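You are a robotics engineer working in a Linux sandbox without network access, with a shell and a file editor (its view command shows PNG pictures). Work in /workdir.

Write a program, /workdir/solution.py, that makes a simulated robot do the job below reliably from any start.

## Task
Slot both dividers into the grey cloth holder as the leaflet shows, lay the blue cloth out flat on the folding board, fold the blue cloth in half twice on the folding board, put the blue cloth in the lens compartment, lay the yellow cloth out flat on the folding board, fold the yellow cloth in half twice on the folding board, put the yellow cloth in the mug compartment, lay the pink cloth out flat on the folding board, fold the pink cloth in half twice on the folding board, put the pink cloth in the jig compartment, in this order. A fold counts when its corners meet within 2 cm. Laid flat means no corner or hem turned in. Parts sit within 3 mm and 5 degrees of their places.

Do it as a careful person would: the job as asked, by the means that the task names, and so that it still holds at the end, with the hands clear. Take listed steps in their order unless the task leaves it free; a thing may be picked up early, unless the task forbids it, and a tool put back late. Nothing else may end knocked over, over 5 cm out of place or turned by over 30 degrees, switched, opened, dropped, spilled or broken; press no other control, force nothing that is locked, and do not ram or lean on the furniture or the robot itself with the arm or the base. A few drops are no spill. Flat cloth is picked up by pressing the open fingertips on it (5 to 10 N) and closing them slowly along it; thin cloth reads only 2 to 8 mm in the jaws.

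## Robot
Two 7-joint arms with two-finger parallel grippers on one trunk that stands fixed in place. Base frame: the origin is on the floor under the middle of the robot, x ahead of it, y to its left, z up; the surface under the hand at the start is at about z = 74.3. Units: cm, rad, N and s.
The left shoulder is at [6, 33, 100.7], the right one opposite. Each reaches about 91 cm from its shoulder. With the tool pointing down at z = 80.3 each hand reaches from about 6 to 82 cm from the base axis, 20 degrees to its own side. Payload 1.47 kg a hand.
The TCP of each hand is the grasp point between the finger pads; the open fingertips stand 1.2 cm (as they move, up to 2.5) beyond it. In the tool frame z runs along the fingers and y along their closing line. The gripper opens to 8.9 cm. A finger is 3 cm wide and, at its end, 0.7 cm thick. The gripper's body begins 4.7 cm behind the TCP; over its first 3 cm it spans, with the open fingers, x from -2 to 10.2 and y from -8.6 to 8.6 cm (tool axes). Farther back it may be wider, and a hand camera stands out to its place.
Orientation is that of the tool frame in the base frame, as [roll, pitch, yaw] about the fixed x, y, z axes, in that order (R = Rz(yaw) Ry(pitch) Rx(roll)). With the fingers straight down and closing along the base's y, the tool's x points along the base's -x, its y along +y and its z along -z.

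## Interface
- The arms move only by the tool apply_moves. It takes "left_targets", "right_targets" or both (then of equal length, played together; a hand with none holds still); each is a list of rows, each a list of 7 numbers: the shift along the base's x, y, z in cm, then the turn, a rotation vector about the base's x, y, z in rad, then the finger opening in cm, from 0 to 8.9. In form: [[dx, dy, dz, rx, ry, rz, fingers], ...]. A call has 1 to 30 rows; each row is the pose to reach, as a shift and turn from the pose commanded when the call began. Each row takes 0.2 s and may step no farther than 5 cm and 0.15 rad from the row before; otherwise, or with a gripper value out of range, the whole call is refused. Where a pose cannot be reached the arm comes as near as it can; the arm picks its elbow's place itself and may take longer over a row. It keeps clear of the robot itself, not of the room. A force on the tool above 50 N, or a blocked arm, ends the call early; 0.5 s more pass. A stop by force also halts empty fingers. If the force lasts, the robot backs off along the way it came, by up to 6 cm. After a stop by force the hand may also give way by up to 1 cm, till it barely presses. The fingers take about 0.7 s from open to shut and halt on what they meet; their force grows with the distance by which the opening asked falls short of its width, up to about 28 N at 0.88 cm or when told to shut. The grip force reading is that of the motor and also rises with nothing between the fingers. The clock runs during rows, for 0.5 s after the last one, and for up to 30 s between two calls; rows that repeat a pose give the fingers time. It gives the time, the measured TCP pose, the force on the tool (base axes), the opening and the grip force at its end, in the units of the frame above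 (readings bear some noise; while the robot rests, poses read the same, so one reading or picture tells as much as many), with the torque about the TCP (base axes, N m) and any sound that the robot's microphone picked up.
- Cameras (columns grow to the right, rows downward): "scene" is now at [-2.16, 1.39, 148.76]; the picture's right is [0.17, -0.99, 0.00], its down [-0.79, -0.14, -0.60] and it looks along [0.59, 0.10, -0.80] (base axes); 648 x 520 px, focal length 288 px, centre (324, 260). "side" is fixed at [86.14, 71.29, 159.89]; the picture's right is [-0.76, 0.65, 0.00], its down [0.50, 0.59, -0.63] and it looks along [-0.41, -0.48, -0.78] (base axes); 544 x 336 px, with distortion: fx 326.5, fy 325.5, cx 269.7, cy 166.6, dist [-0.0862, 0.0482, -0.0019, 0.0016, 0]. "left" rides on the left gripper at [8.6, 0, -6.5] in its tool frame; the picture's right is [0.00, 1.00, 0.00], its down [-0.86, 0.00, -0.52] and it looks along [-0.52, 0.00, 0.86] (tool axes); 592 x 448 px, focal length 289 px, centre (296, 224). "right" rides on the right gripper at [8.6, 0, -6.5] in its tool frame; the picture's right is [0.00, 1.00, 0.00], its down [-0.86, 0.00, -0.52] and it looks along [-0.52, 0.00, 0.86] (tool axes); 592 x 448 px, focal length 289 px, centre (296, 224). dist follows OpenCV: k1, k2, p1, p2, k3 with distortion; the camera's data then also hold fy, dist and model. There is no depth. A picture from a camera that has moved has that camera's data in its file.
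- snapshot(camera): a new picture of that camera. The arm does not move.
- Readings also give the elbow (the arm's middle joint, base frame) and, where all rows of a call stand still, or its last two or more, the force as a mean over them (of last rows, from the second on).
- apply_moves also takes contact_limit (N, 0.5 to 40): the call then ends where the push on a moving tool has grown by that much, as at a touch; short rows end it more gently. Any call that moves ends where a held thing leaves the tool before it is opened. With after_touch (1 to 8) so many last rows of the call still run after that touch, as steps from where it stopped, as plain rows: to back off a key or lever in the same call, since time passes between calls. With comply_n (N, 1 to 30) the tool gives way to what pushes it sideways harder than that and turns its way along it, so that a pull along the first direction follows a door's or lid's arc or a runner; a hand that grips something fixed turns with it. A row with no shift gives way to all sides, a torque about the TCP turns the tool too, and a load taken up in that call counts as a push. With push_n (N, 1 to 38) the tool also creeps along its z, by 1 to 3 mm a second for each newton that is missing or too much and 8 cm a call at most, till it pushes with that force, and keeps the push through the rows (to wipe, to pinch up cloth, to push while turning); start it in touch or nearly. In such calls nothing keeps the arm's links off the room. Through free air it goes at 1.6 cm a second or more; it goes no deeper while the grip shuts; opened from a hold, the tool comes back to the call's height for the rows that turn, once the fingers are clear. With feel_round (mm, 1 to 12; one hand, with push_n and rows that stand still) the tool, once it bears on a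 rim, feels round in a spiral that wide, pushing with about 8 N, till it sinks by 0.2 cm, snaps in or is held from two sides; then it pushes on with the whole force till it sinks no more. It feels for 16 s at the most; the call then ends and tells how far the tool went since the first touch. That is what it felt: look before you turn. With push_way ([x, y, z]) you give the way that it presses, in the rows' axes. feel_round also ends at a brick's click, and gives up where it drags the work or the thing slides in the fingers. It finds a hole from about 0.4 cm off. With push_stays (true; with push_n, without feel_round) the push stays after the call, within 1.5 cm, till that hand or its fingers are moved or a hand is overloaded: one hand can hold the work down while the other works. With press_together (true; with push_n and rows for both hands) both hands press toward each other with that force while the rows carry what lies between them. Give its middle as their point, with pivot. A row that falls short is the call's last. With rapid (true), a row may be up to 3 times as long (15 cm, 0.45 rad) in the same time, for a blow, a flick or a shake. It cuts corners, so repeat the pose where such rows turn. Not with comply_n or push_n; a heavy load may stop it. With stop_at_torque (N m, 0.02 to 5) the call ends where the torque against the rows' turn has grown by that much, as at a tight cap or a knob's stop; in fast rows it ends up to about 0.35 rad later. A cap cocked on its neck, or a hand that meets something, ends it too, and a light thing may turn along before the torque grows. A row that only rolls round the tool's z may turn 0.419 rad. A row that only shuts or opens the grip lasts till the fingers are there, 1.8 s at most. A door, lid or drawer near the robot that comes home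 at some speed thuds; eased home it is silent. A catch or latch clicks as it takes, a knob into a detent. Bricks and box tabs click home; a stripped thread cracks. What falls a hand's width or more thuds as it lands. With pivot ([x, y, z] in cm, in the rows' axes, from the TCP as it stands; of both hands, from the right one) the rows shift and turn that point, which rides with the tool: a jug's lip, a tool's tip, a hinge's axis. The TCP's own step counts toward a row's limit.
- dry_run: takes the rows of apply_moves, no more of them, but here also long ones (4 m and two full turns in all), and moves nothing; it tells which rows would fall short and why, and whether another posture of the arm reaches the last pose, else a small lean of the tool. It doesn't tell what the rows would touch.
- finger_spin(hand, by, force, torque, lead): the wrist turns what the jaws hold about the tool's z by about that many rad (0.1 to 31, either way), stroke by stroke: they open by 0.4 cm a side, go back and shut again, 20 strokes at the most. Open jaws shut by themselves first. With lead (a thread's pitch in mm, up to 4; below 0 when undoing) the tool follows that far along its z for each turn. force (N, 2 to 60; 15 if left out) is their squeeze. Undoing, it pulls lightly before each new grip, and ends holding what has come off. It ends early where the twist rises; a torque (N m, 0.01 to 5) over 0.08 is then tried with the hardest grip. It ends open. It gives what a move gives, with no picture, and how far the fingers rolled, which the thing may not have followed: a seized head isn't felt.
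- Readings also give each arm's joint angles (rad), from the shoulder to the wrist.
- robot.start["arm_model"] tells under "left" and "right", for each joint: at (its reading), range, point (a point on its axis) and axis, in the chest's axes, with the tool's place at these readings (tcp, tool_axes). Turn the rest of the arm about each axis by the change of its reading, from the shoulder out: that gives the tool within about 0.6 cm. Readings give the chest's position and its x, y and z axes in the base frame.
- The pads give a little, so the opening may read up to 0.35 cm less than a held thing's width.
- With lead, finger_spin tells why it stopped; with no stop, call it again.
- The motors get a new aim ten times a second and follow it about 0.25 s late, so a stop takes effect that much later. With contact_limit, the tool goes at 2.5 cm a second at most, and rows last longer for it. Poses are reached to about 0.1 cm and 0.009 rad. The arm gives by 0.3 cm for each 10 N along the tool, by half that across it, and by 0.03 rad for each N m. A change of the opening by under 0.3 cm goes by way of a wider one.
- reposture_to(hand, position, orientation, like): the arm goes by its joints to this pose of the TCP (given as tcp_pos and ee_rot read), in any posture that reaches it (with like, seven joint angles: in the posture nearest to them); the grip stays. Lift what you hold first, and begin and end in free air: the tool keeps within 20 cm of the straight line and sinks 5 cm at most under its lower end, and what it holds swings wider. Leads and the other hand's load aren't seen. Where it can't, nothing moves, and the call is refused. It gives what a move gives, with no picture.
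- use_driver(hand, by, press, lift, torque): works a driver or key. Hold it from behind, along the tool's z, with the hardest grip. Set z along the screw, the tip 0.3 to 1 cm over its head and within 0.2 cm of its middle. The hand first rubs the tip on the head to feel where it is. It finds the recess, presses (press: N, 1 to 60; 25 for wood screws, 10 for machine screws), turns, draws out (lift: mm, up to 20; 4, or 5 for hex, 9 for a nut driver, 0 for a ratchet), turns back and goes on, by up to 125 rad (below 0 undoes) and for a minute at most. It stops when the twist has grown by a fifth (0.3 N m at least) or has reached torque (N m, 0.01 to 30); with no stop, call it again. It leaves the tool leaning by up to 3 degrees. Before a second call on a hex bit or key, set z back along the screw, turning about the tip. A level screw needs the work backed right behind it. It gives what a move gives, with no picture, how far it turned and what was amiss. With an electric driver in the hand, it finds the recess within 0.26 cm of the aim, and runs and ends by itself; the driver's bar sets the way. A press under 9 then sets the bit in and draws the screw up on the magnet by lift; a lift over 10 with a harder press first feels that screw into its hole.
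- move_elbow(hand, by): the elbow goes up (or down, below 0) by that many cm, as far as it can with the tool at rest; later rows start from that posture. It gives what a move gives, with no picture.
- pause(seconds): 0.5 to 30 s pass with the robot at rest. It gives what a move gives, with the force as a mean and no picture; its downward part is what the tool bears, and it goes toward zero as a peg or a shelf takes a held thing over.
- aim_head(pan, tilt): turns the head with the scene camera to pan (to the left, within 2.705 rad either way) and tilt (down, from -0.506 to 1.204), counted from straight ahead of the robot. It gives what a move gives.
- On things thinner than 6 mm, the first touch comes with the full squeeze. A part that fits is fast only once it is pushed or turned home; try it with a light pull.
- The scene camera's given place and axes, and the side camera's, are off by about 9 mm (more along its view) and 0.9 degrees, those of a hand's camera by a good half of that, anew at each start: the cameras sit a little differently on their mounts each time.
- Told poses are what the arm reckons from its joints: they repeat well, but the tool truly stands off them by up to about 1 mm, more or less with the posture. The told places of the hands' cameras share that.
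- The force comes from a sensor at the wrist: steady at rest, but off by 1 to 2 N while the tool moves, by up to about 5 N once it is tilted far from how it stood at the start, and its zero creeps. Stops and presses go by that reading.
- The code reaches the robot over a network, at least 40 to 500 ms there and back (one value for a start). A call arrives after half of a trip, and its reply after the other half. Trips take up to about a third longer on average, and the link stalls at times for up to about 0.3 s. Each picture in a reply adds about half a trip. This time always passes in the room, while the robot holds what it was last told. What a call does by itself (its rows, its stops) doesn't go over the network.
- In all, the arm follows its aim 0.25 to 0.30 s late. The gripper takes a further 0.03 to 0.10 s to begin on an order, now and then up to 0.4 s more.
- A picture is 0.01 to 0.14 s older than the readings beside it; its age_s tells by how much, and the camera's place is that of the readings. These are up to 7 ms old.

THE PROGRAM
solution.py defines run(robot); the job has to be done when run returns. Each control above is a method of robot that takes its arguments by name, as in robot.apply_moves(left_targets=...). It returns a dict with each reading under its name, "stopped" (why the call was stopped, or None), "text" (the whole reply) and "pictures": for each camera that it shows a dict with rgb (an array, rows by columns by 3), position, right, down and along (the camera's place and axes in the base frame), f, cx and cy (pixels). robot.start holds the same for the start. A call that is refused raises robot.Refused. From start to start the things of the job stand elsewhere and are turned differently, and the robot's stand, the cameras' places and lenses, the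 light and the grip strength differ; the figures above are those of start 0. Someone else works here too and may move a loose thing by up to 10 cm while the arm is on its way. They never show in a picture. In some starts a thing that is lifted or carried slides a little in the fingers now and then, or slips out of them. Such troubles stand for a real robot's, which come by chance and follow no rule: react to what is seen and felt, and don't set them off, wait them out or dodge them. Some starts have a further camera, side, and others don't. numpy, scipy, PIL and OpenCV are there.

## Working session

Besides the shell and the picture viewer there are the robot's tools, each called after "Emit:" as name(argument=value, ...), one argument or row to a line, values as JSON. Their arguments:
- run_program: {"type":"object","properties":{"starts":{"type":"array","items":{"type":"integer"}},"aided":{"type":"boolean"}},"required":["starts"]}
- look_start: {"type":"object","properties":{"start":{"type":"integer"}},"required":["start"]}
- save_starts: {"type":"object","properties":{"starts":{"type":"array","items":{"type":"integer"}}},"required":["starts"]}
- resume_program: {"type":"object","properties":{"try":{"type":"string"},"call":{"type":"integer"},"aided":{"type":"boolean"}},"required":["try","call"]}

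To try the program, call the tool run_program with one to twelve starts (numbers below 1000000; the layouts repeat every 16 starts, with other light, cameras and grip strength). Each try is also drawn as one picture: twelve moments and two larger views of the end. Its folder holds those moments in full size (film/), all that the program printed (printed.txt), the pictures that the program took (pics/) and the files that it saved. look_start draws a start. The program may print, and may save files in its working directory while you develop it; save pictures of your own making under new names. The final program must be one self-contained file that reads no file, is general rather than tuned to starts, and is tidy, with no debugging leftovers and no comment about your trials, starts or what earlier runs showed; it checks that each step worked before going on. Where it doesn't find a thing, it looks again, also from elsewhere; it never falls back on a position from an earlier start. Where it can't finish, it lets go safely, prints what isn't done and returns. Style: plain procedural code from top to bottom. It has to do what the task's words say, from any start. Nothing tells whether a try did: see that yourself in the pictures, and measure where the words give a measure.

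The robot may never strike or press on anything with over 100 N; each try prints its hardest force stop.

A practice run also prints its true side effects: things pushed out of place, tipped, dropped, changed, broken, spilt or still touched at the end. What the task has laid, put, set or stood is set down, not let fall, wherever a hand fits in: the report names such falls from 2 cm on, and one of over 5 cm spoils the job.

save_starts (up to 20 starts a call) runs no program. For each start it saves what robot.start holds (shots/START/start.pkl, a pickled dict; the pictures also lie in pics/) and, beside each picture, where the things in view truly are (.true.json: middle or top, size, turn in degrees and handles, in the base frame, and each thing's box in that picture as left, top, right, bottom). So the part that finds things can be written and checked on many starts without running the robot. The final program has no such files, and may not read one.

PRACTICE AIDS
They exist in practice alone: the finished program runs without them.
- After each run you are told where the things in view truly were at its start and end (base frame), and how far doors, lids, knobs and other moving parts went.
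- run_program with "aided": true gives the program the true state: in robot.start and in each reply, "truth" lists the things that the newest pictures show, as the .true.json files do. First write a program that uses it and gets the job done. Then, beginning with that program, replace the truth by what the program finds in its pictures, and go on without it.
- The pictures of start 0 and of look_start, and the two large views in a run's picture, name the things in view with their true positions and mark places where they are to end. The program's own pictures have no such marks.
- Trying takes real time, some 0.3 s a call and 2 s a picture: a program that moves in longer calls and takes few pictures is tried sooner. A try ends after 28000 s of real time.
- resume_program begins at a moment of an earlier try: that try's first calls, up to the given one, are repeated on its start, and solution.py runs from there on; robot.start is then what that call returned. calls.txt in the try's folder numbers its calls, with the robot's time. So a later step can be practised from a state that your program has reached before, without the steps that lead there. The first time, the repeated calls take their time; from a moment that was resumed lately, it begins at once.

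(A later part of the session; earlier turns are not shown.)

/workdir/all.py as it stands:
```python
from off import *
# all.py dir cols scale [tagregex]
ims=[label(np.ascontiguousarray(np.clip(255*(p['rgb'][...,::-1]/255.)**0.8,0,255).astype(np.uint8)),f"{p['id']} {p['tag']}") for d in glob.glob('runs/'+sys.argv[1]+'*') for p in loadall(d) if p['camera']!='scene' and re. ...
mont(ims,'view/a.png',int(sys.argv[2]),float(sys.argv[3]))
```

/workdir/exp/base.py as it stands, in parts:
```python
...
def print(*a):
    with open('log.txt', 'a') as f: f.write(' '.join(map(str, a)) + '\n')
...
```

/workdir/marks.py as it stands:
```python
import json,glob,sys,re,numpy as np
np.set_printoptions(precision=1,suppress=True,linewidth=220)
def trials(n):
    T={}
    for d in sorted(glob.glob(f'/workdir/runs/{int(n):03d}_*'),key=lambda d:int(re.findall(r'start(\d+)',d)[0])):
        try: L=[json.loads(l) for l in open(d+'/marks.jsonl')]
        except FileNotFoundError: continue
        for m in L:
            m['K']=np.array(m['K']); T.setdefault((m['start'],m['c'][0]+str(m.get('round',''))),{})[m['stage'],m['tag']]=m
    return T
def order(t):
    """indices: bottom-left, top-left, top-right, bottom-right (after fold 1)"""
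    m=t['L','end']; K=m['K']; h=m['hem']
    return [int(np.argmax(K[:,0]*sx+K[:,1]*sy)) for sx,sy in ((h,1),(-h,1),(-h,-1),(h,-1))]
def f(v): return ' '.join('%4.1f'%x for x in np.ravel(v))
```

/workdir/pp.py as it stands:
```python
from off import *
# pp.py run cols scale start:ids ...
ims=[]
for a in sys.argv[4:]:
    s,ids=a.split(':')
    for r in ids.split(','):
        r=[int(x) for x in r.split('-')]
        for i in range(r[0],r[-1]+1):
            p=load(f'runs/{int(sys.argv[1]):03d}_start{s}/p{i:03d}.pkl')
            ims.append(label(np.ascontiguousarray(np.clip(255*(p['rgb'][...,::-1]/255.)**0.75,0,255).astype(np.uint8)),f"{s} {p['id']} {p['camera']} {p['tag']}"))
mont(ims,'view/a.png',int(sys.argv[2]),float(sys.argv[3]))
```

View /workdir/view/a.png

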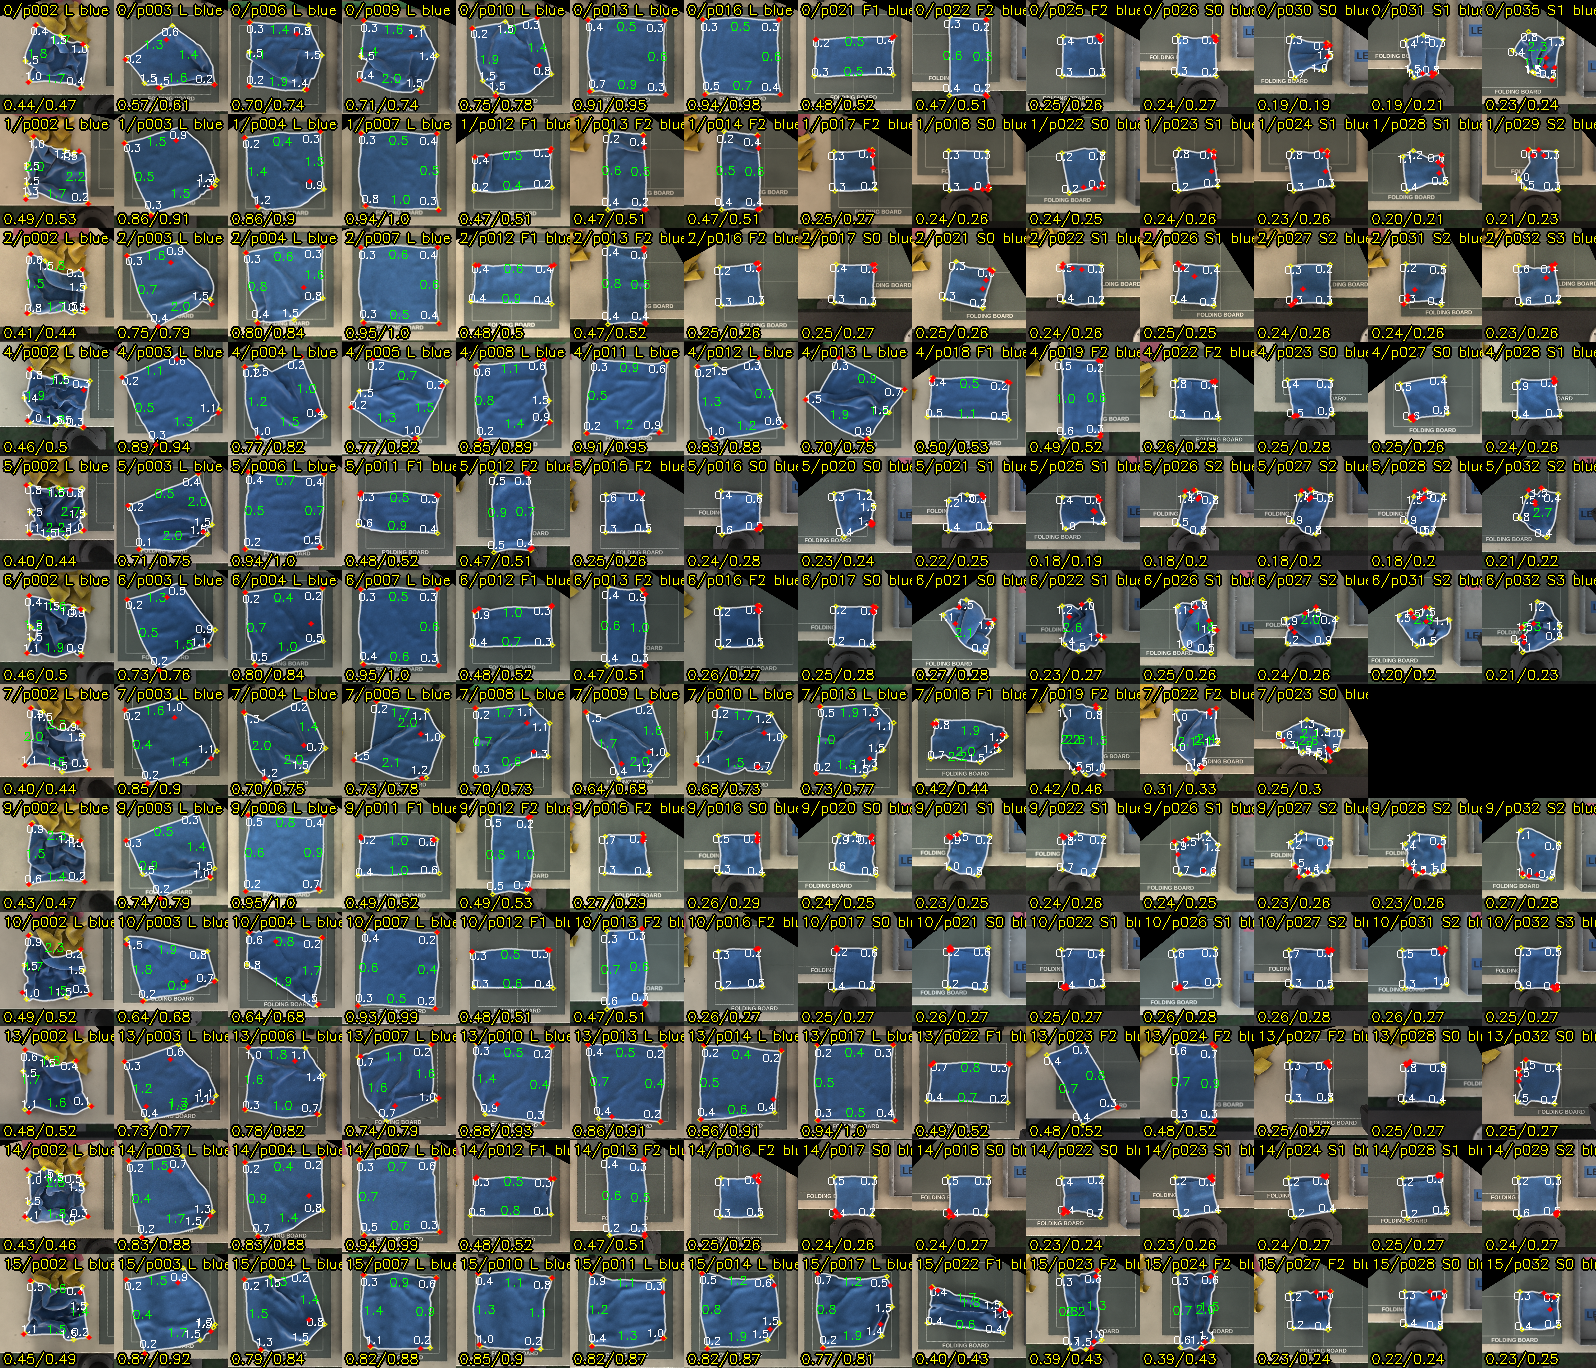

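```bash
cd /workdir
cat > d40.py <<'E'
from marks import *
T=trials(sys.argv[1])
for k,t in T.items():
    if t['L','end']['open']<0.9 or ('F1','end') not in t: continue
    K=t['L','end']['K']; i=[int(np.argmax(K[:,0]*sx+K[:,1]*sy)) for sx,sy in ((-1,1),(1,1),(1,-1),(-1,-1))]
    g=lambda tag:t['F1',tag]['K'][i]; H=lambda tag,h:np.array(t['F1',tag]['hands'][h])
    V=t['F1','servo']['V']
    for h,(b,u) in (('left',(0,1)),('right',(3,2))):
        print('%3d%s'%k,h[0],'pinch',f(g('pinched')[u]-H('pinched',h)[:3]),'o',H('pinched',h)[3],'| bottom',f(g('servo')[b]),'seen',f(V['seen_'+h]-g('servo')[b,:2]),'| flap',f(g('servo')[u]-H('servo',h)[:3]),'>',f(g('held')[u]-H('held',h)[:3]),'| bmove',f((g('held')-g('servo'))[b,:2]),',',f((g('open')-g('held'))[b,:2]),'| open',f((g('open')[u]-H('open',h)[:3])[:2]),'err',f((g('open')[u]-g('open')[b])[:2]),'>',f((g('end')[u]-g('end')[b])[:2]),V['open'])
for k,t in T.items():
    if t['L','end']['open']<0.9 or ('F2','end') not in t: continue
    K=t['L','end']['K']; i=[int(np.argmax(K[:,0]*sx+K[:,1]*sy)) for sx,sy in ((-1,1),(1,1),(1,-1),(-1,-1))]
    g=lambda tag:t['F2',tag]['K'][i]; H=lambda tag:np.array(t['F2',tag]['hands']['left']); F=np.array(t['F2','ready']['V']['fig'])
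    print('%3d%s'%k,t['F2','end']['V']['share2'],'b',f(F[1]),'true',f(g('ready')[2:]),'| c',f(F[2]),'true',f(g('ready')[:2,0]),'| grip',f((g('pinched')[2:]-H('pinched')[:3])[:,[0,2]]),'o',H('pinched')[3],'| held',f((g('held')[2:]-H('held')[:3])[:,0]),'bot',f((g('held')-g('ready'))[0,0]),'| out',f((g('out')[2:]-H('held')[:3])[:,0]),'end',f((g('end')[2:]-H('held')[:3])[:,0]),'z',f(g('out')[3,2]),f(g('end')[3,2]))
E
python3 d40.py 40; python3 all.py 040 6 0.45 'z (scoop|held)' >/dev/null; python3 pp.py 40 4 0.6 2:14,15 5:13,14 9:13,14 14:14,15 13:25,26 6:14,15
```

```text
  0b l pinch  1.7  1.3 -0.2 o 0.48 | bottom  4.1 12.0  0.1 seen  0.1 -0.4 | flap  1.8  0.8 -1.1 >  1.8  1.1 -0.7 | bmove  0.3  0.4 ,  0.5  0.2 | open  1.9  3.1 err  0.0  0.1 > -0.1  0.1 5.0
  0b r pinch  1.7 -1.2 -0.1 o 0.24 | bottom  5.7 -13.3  0.4 seen -0.2  0.1 | flap  1.6 -0.6 -1.2 >  1.7 -1.0 -0.8 | bmove  0.1 -0.1 ,  0.1 -0.2 | open  1.6 -1.5 err -0.6  0.8 > -0.6  0.8 5.0
  1b l pinch  1.8  1.4 -0.0 o 0.55 | bottom  4.4 10.9  0.7 seen -0.1  0.0 | flap  2.0  0.4 -1.1 >  1.9  0.7 -0.6 | bmove  0.0  0.0 ,  0.1  1.7 | open  1.8 -0.1 err  0.5 -3.7 >  0.5 -3.9 4.4
  1b r pinch  1.7 -1.2 -0.2 o 0.23 | bottom  6.1 -13.1  0.1 seen  0.1  0.0 | flap  1.7 -0.6 -1.2 >  1.7 -1.0 -0.8 | bmove  0.8 -0.1 ,  0.1  0.2 | open  1.7 -1.6 err -1.0  0.3 > -1.0  0.5 4.4
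  2b l pinch  2.0  1.3 -0.1 o 0.31 | bottom  4.7 10.8  0.1 seen -0.1 -0.1 | flap  2.2  0.3 -1.4 >  2.1  1.2 -0.7 | bmove  0.3  0.1 ,  0.6  1.0 | open  2.2  2.2 err -0.2 -1.2 > -0.1 -1.1 4.4
  2b r pinch  1.7 -1.3 -0.1 o 0.25 | bottom  4.9 -14.2  0.1 seen  0.1  0.4 | flap  1.8 -0.7 -1.2 >  1.8 -1.0 -0.9 | bmove  0.2  0.0 ,  0.1 -0.2 | open  1.5 -1.6 err -0.3  1.1 > -0.4  1.1 4.4
  5b l pinch  1.9  1.3 -0.1 o 0.25 | bottom  4.7 14.3  0.1 seen -0.1 -0.2 | flap  1.9  0.9 -1.1 >  2.0  1.1 -0.8 | bmove  0.5  0.3 ,  0.3  0.1 | open  1.9  2.9 err -0.4  0.4 > -0.8  0.2 4.4
  5b r pinch  1.9 -0.8 -0.1 o 0.25 | bottom  4.3 -10.2  0.1 seen  0.3  0.2 | flap  1.6 -0.6 -1.0 >  1.6 -1.1 -0.6 | bmove -0.1 -0.2 ,  0.2 -0.7 | open  1.6 -2.5 err  0.2  0.5 >  0.4  0.7 4.4
  6b l pinch  2.1  1.3 -0.1 o 0.25 | bottom  4.8 11.0  0.1 seen -0.1  0.0 | flap  2.1  0.4 -1.4 >  1.7  0.6 -0.9 | bmove  0.2  0.0 , -0.8  1.6 | open  1.9  2.0 err  1.1 -1.6 >  0.8 -1.5 4.4
  6b r pinch  1.8 -1.3 -0.1 o 0.25 | bottom  5.5 -13.6  0.1 seen -0.1  0.2 | flap  1.9 -0.6 -1.2 >  1.8 -1.0 -0.9 | bmove  0.2 -0.1 ,  0.3  0.7 | open  1.9 -1.8 err -0.4  0.1 > -0.5  0.3 4.4
  9b l pinch  1.6  1.3 -0.1 o 0.27 | bottom  4.7 13.8  0.2 seen  0.0 -0.2 | flap  1.6  0.8 -1.0 >  1.6  1.0 -0.9 | bmove  0.4  0.1 ,  0.2 -0.3 | open  1.7  1.9 err -0.4  0.2 > -0.7 -0.2 4.4
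  9b r pinch  1.5 -0.9 -0.2 o 0.27 | bottom  4.2 -10.3  0.6 seen  0.3  0.3 | flap  1.2 -0.8 -1.1 >  0.8 -1.1 -0.9 | bmove -0.1  0.0 ,  0.0 -0.2 | open  0.8 -2.1 err -0.4  0.0 >  0.0  0.3 4.4
 10b l pinch  2.0  1.1 -0.1 o 0.36 | bottom  4.4 14.9  0.1 seen -0.0 -0.2 | flap  2.0  1.2 -0.7 >  2.0  1.2 -0.6 | bmove  0.4  0.4 ,  0.2 -0.1 | open  1.9  2.7 err  0.1 -0.5 >  0.0 -0.3 4.4
 10b r pinch  1.8 -1.2 -0.1 o 0.28 | bottom  5.9 -10.9  0.1 seen -0.0  0.1 | flap  1.9 -0.4 -1.0 >  1.5 -0.7 -0.7 | bmove -0.2  0.4 , -0.2 -0.1 | open  1.6 -1.8 err  0.1  0.6 >  0.2  0.9 4.4
 13b l pinch  2.5  1.1  0.0 o 0.24 | bottom  5.7 11.7  0.5 seen -0.3 -0.0 | flap  2.3  0.9 -0.9 >  2.3  1.1 -0.7 | bmove  0.0  0.1 ,  0.2 -0.2 | open  2.8  1.4 err  0.8 -0.9 >  0.8 -1.0 5.0
 13b r pinch  1.9 -1.2 -0.2 o 0.24 | bottom  5.7 -14.0  0.1 seen  0.0  0.3 | flap  2.1 -0.7 -1.1 >  2.1 -0.8 -1.0 | bmove  0.3 -0.1 ,  0.1 -0.1 | open  2.0 -3.1 err -0.1 -0.4 > -0.1 -0.2 5.0
 14b l pinch  2.1  1.2 -0.1 o 0.28 | bottom  5.9 11.2  1.1 seen -0.5  0.3 | flap  2.3  0.3 -1.4 >  2.3  1.0 -0.9 | bmove  0.1  0.1 ,  0.2  0.6 | open  2.3  2.2 err  0.1 -0.4 > -0.5  0.2 5.0
 14b r pinch  1.7 -1.5 -0.1 o 0.31 | bottom  5.6 -14.0  0.1 seen  0.0  0.3 | flap  1.5 -0.6 -1.3 >  1.6 -1.0 -0.8 | bmove  0.1 -0.2 , -0.1 -0.2 | open  1.5 -1.6 err  0.0  1.2 > -0.1  1.2 5.0
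  0b 0.55 b -20.9 -11.8 true -20.3 -11.3 -0.4 -21.0 -11.9 -0.9 | c  5.1 -11.5 true  4.9  5.0 | grip -1.9  1.2 -2.6  1.2 o 0.28 | held  1.7  1.9 bot  0.0 | out  3.5  3.4 end  3.5  3.4 z  0.3  0.3
  1b 0.55 b -21.1  1.6 true -20.6  2.3 -0.4 -20.7  1.4 -1.5 | c  4.4  2.4 true  4.1  0.0 | grip -2.2  1.6 -2.9  0.8 o 0.29 | held  1.9  1.3 bot  0.0 | out  3.5  3.2 end  3.6  3.2 z  1.0  0.9
  2b 0.7 b -20.9  1.5 true -20.2  1.7 -0.2 -20.8  1.1 -1.3 | c  5.1  2.0 true  5.0  3.9 | grip -1.4  2.8 -1.8  1.0 o 0.31 | held  1.6 -0.2 bot -0.4 | out  3.4  2.8 end  3.4  3.3 z  1.9  1.3
  5b 0.7 b -20.2 -1.6 true -19.4 -2.1 -0.1 -20.0 -1.6 -0.9 | c  5.4 -0.7 true  5.5  5.6 | grip -0.5  1.7 -1.7  0.8 o 0.28 | held  1.0 -0.0 bot  0.0 | out  2.7  2.1 end  2.7  2.2 z  1.5  1.4
  6b 0.55 b -20.8 -1.9 true -20.6 -1.9 -0.5 -20.8 -2.4 -1.2 | c  4.9 -1.6 true  4.8  3.2 | grip -2.0  1.7 -2.4  1.1 o 0.25 | held  2.4  1.8 bot  0.1 | out  3.8  3.3 end  3.8  3.4 z  0.8  0.8
  9b 0.7 b -20.2 -1.2 true -18.9 -1.5  0.6 -19.4 -0.6 -0.6 | c  5.0 -1.5 true  5.2  4.8 | grip -0.5 -0.5 -1.3  0.2 o 0.31 | held -0.6 -0.6 bot -0.2 | out  3.3  0.7 end  3.5  0.9 z  1.5  1.3
 10b 0.55 b -20.0 -1.9 true -19.4 -2.2 -0.1 -20.2 -2.0 -0.6 | c  5.4 -0.8 true  5.4  5.1 | grip -1.3  0.6 -2.1  0.4 o 0.28 | held  2.0  0.2 bot  0.0 | out  3.0  2.7 end  3.0  2.8 z  1.7  1.3
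 13b 0.7 b -20.5  1.9 true -20.3  1.6 -0.4 -20.3  1.3 -0.8 | c  5.3  1.9 true  5.6  4.6 | grip  0.1 -0.9 -2.4 -0.2 o 0.84 | held -1.5 -1.4 bot -0.1 | out  2.1  0.9 end  2.8  1.2 z  2.3  1.0
 14b 0.55 b -20.7 -6.6 true -19.9 -6.6 -0.1 -20.9 -6.7 -0.9 | c  5.0 -6.2 true  4.9  5.1 | grip -1.9  0.6 -3.0  0.5 o 0.37 | held  0.3 -0.5 bot -0.2 | out  2.6  2.7 end  3.3  3.6 z  3.4  1.3
```

View /workdir/view/a.png

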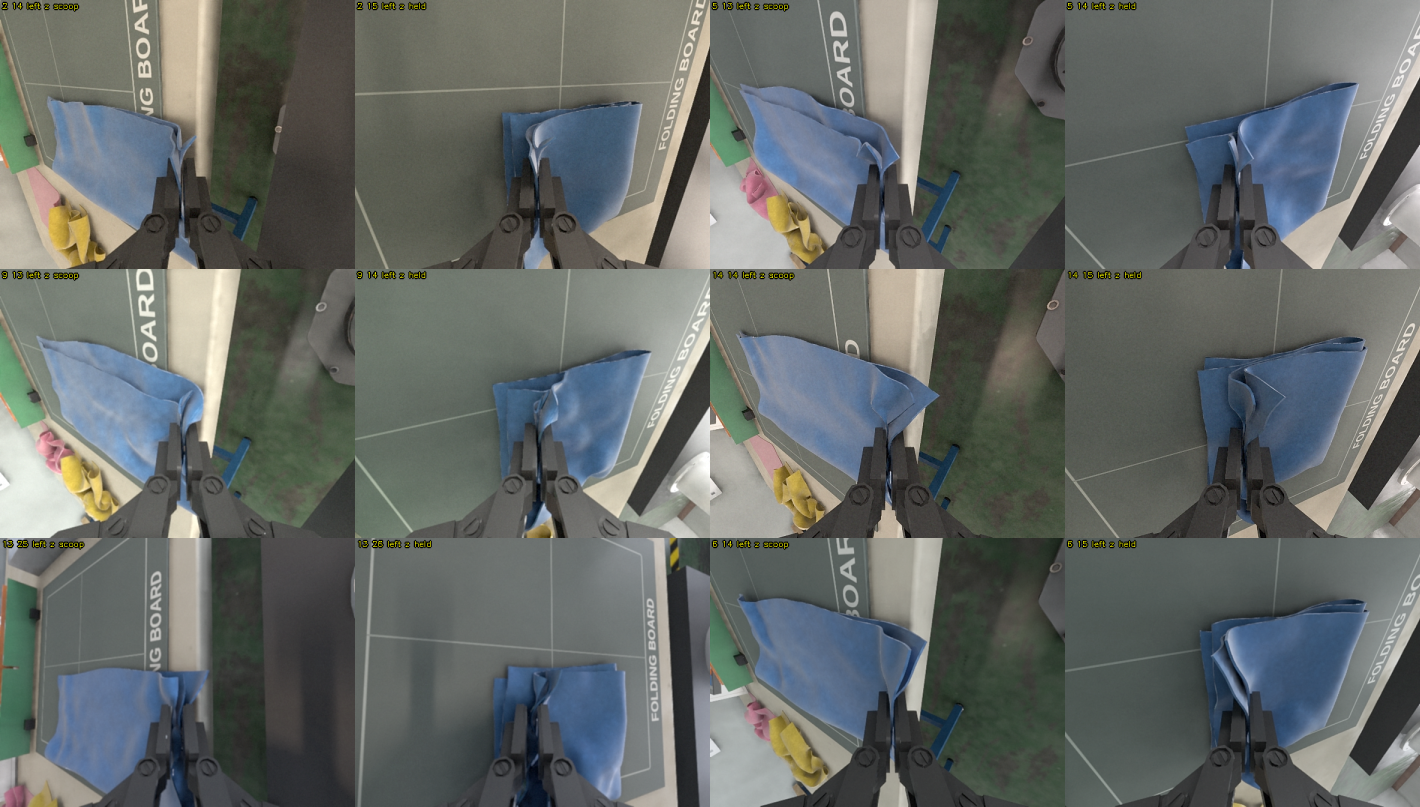

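```bash
cd /workdir && ls && wc -l src/* && cat mk.sh && cat src/00_head.py src/10_motion.py
```

```text
__pycache__
af.py
all.py
at.sh
colstat.py
d40.py
ed.py
exp
f1.py
f2.py
first.py
flat.py
flat2.py
kn.py
last.sh
lg.py
looks.py
m39.py
marks.py
mk.py
mk.sh
mont.py
off.py
pics
pics.py
pp.py
res.py
runs
s36.py
s38.py
seq.py
shape.py
shots
solution.py
src
src_017
src_018
src_025
src_035
src_036
src_038
st.py
stages.py
start0
t1.py
t2.py
t3.py
t4.py
t_cal.py
t_cal2.py
view
zoom.py
zz.py
  112 src/00_head.py
  125 src/10_motion.py
   89 src/20_camera.py
  216 src/30_survey.py
  203 src/40_dividers.py
  118 src/45_outline.py
  331 src/50_cloth.py
  173 src/60_fold.py
 1367 total
#!/bin/bash
cd /workdir; cat $(ls src/*.py | grep -v 99_) exp/dbg.py "$@" > solution.py; python3 -m py_compile solution.py; date
"""Slot two dividers into the cloth holder, then lay out, fold and stow three cloths.

A hand pose is the vector (x, y, z, yaw, lean x, lean y, opening): the place of the shut
fingertips, the direction in which the hand camera stands out, the angle by which the
fingers point away from straight down, and the finger opening. Units are cm, rad and N.
"""
import contextlib
import itertools

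import cv2
import numpy as np
from scipy.ndimage import gaussian_filter1d, maximum_filter1d
from scipy.optimize import least_squares
from scipy.spatial.transform import Rotation

# The robot.
HANDS = ("left", "right")
SIDE = {"left": 1, "right": -1}
OTHER = {"left": "right", "right": "left"}
TIP = 2.45              # shut fingertips beyond the TCP
WIDE = 8.9              # full finger opening
FINGER = 3.0            # width of a finger
FINGER_LINK = 5.5       # the fingers swing on links this long, and so draw back as they open
HAND_LENGTH = 27.15     # fingertips to wrist, along the tool
WRIST_OFFSET = 7.6      # tool axis to wrist
ARM_LENGTH = 64.9       # shoulder to wrist, stretched
HANDS_APART = 13.0      # least distance between the shut hands
PLATFORM = 16.1         # front edge of the plate that the arms stand on
DOWN = [0, 0, -1]
CAMERA_AT = np.array([8.6, 0.0, -6.5 - TIP])    # from the fingertips, in tool axes

# The things.
WORK_LEVEL = 74.3       # rough height of the work surface, till it has been touched
BOARD = 32.0
BOARD_THICK = 0.3
CLOTH = 26.0
GRID = 13.23            # spacing of the white lines on the folding board
HOLDER = 34.2
HOLDER_FLOOR = 0.1      # above the top of the board
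DIVIDER_LENGTH = 33.8
DIVIDER_THICK = 0.4
DIVIDER_HEIGHT = 4.5
BITE = 4.7              # from a cloth's edge to the inner finger, for a pinch
INSET = 1.6             # from the other edge to the middle of the fingers
HANG = 23.0             # of a cloth, below the fingers that hold its hem
OVERHANG = 2.0          # of a cloth over the table's edge, to be gripped flat there
SCOOP_ROLL = 0.62
DIP = 0.11              # tilt at which a divider's first end goes into its slot
SLOTS = {"green": np.pi / 2, "orange": 0.0}     # in the leaflet's order, as yaw in the holder
SEARCH_PLACES = [(0, 0, 0), (0, 32, 0), (20, 32, 0), (0, 55, 0), (0, -37, 0), (20, 0, 0)]       # round the board
LABELS = {"blue": (-8.6, 8.6, 0), "yellow": (-8.6, -8.6, 0), "pink": (8.6, 8.6, 0)}
HUES = {"blue": (214, 22), "yellow": (46, 15), "pink": (350, 22), "green": (137, 28), "orange": (21, 10)}
TINTS = {"blue": (-1, 0, 1), "yellow": (0.4, 0.6, -1.2), "pink": (1, -1.5, 0.5)}      # weights of red, green, blue


class Unfinished(Exception):
    """A step of the job could not be completed."""


# ---------------------------------------------------------------- geometry

def unit(v):
    return np.asarray(v, float) / max(np.linalg.norm(v), 1e-9)


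def heading(angle):
    return np.array([np.cos(angle), np.sin(angle)])


def bearing(v):
    return np.arctan2(v[1], v[0])


def wrapped(angle, near=0.0, period=2 * np.pi):
    return near + (angle - near + period / 2) % period - period / 2


def from_frame(frame, points):
    """Base coordinates of points given in a level frame (x, y, z, yaw)."""
    return Rotation.from_euler("z", frame[3]).apply(np.array(points, float)) + frame[:3]


def into_frame(frame, points):
    return Rotation.from_euler("z", -frame[3]).apply(np.array(points, float) - frame[:3])


def pose(xy, z, yaw, lean=(0.0, 0.0), opening=0.0):
    return np.array([xy[0], xy[1], z, yaw, lean[0], lean[1], opening], float)


def changed(q, xy=None, z=None, yaw=None, lean=None, opening=None, by=None):
    q = np.array(q, float)
    for where, value in ((slice(0, 2), xy), (2, z), (3, yaw), (slice(4, 6), lean), (6, opening)):
        if value is not None:
            q[where] = value
    if by is not None:
        q[:len(by)] += by
    return q


def tool_axes(q):
    turn = Rotation.from_rotvec([q[5], -q[4], 0]) * Rotation.from_euler("z", q[3])
    return turn.as_matrix() * [1, -1, -1]


def pose_of(tip, axes, near_yaw, opening):
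    down = axes[:, 2]
    lean = unit(down[:2]) * np.arctan2(np.hypot(*down[:2]), -down[2])
    out = Rotation.from_rotvec([-lean[1], lean[0], 0]).apply(axes[:, 0].copy())
    return pose(tip, tip[2], wrapped(bearing(out), near_yaw), lean, opening)


# ---------------------------------------------------------------- moving

def connect(robot):
    """The record of all that is known of the robot and the things."""
    start = robot.start
    job = {"robot": robot, "pose": {}, "aim": {}, "shoulder": {}, "mount": {}}
    job["opening"] = {h: min(start[h + "_opening"], WIDE) for h in HANDS}
    for hand in HANDS:
        joint = np.array(start["arm_model"][hand]["point"][0])
        job["shoulder"][hand] = start["chest position"] + joint @ np.array(start["chest axes"])
    take_readings(job, start)
    return job


def take_readings(job, reply):
    job["reply"] = reply
    for hand in HANDS:
        axes = Rotation.from_euler("xyz", reply[hand + "_ee_rot"]).as_matrix()
        tip = reply[hand + "_tcp_pos"] + TIP * axes[:, 2]
        near = azimuth(job, hand, tip) + SIDE[hand] * reply[hand + "_joint angles"][6]
        job["pose"][hand] = pose_of(tip, axes, near, job["opening"][hand])
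    return reply


def azimuth(job, hand, point):
    """Direction from the shoulder to a point: the yaw at which the wrist is in mid range."""
    return bearing(np.asarray(point)[:2] - job["shoulder"][hand][:2])


def stretch(job, hand, q):
    """Distance from the shoulder to the wrist at a pose."""
    down = tool_axes(q)[:, 2]
    span = q[:3] - HAND_LENGTH * down - job["shoulder"][hand]
    along = span @ down
    return np.hypot(along, np.linalg.norm(span - along * down) - WRIST_OFFSET)


def within_reach(job, hand, q):
    """The pose, leaning no more than the arm needs to get there."""
    q = np.array(q, float)
    for _ in range(25):
        if stretch(job, hand, q) < ARM_LENGTH - 2.5:
            break
        q[4:6] += 0.03 * heading(azimuth(job, hand, q))
    return q


def fell_short(reply):
    return bool(reply["stopped"]) or "out of reach" in reply["text"]


def send(job, rows, **options):
    for hand in rows:
        job["opening"][hand] = rows[hand][-1][6]
        job["aim"].pop(hand, None)
    targets = {h + "_targets": np.array(rows[h], float).tolist() for h in rows}
    return take_readings(job, job["robot"].apply_moves(**targets, **options))


def row_between(start, end):
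    first, last = tool_axes(start), tool_axes(end)
    shift = end[:3] - start[:3] - TIP * (last - first)[:, 2]
    return [*shift, *Rotation.from_matrix(last @ first.T).as_rotvec(), np.clip(end[6], 0, WIDE)]


def commanded(job, hand):
    """The pose that the hand was last told to take, as far as that is known."""
    return job["aim"].get(hand, job["pose"][hand])


def move(job, ways, step=4.3, turn=0.13, hold=0, **options):
    """Take each hand through its poses, in time with the other. True if it got to the end."""
    ways = {h: np.vstack([commanded(job, h), way]) for h, way in ways.items()}
    legs = np.diff(np.array(list(ways.values())), axis=1)
    counts = np.maximum(np.linalg.norm(legs[..., :3], axis=2) / step,
                        np.linalg.norm(legs[..., 3:6], axis=2) / turn).max(axis=0)
    times = [i + k / n for i, n in enumerate(counts.astype(int) + 1) for k in range(1, n + 1)]
    times += times[-1:] * hold
    for part in np.array_split(times, (len(times) + 29) // 30):
        poses = {h: np.transpose([np.interp(part, range(len(way)), c) for c in way.T]) for h, way in ways.items()}
        rows = {h: [row_between(commanded(job, h), q) for q in poses[h]] for h in ways}
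        if fell_short(send(job, rows, **options)):
            return False
        for hand in ways:
            lag = job["pose"][hand] - poses[hand][-1]
            if np.abs(lag[:3]).max() < 0.25 and np.abs(lag[3:6]).max() < 0.025:
                job["aim"][hand] = poses[hand][-1] + 0.4 * lag
    return True


def set_fingers(job, hands, opening, rows=1, **options):
    """Open or shut the fingers evenly over some rows, with the arms at rest."""
    steps = {h: np.linspace(job["opening"][h], opening, rows + 1)[1:] for h in hands}
    return send(job, {h: [[0] * 6 + [w] for w in steps[h]] for h in hands}, **options)


def force_on(job, hand):
    return np.array(job["reply"][hand + "_wrist_force"])


def touch_down(job, hand, lowest, force=3.0, step=0.25):
    """Lower the hand till it meets something. The fingertips' height then, or None."""
    if move(job, {hand: changed(commanded(job, hand), z=lowest)}, step=step, contact_limit=force):
        return None
    return job["pose"][hand][2]


def rise(job, hands, z, **options):
    move(job, {h: changed(commanded(job, h), z=max(z, job["pose"][h][2])) for h in hands}, **options)


def untwist(job, hand):
    """Bring an arm that has wound itself up back to its plain posture, with the hand where it is."""
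    joints = job["reply"][hand + "_joint angles"]
    if abs(joints[2]) > 1.2 or abs(joints[4]) > 1.2:
        q = job["pose"][hand]
        ahead = azimuth(job, hand, q)
        like = [ahead, 0, 0, joints[3], 0, abs(joints[5]), SIDE[hand] * (q[3] - ahead)]
        with contextlib.suppress(job["robot"].Refused):
            take_readings(job, job["robot"].reposture_to(
                hand=hand, position=job["reply"][hand + "_tcp_pos"], orientation=job["reply"][hand + "_ee_rot"],
                like=[float(angle) for angle in like]))
            job["aim"].pop(hand, None)
```

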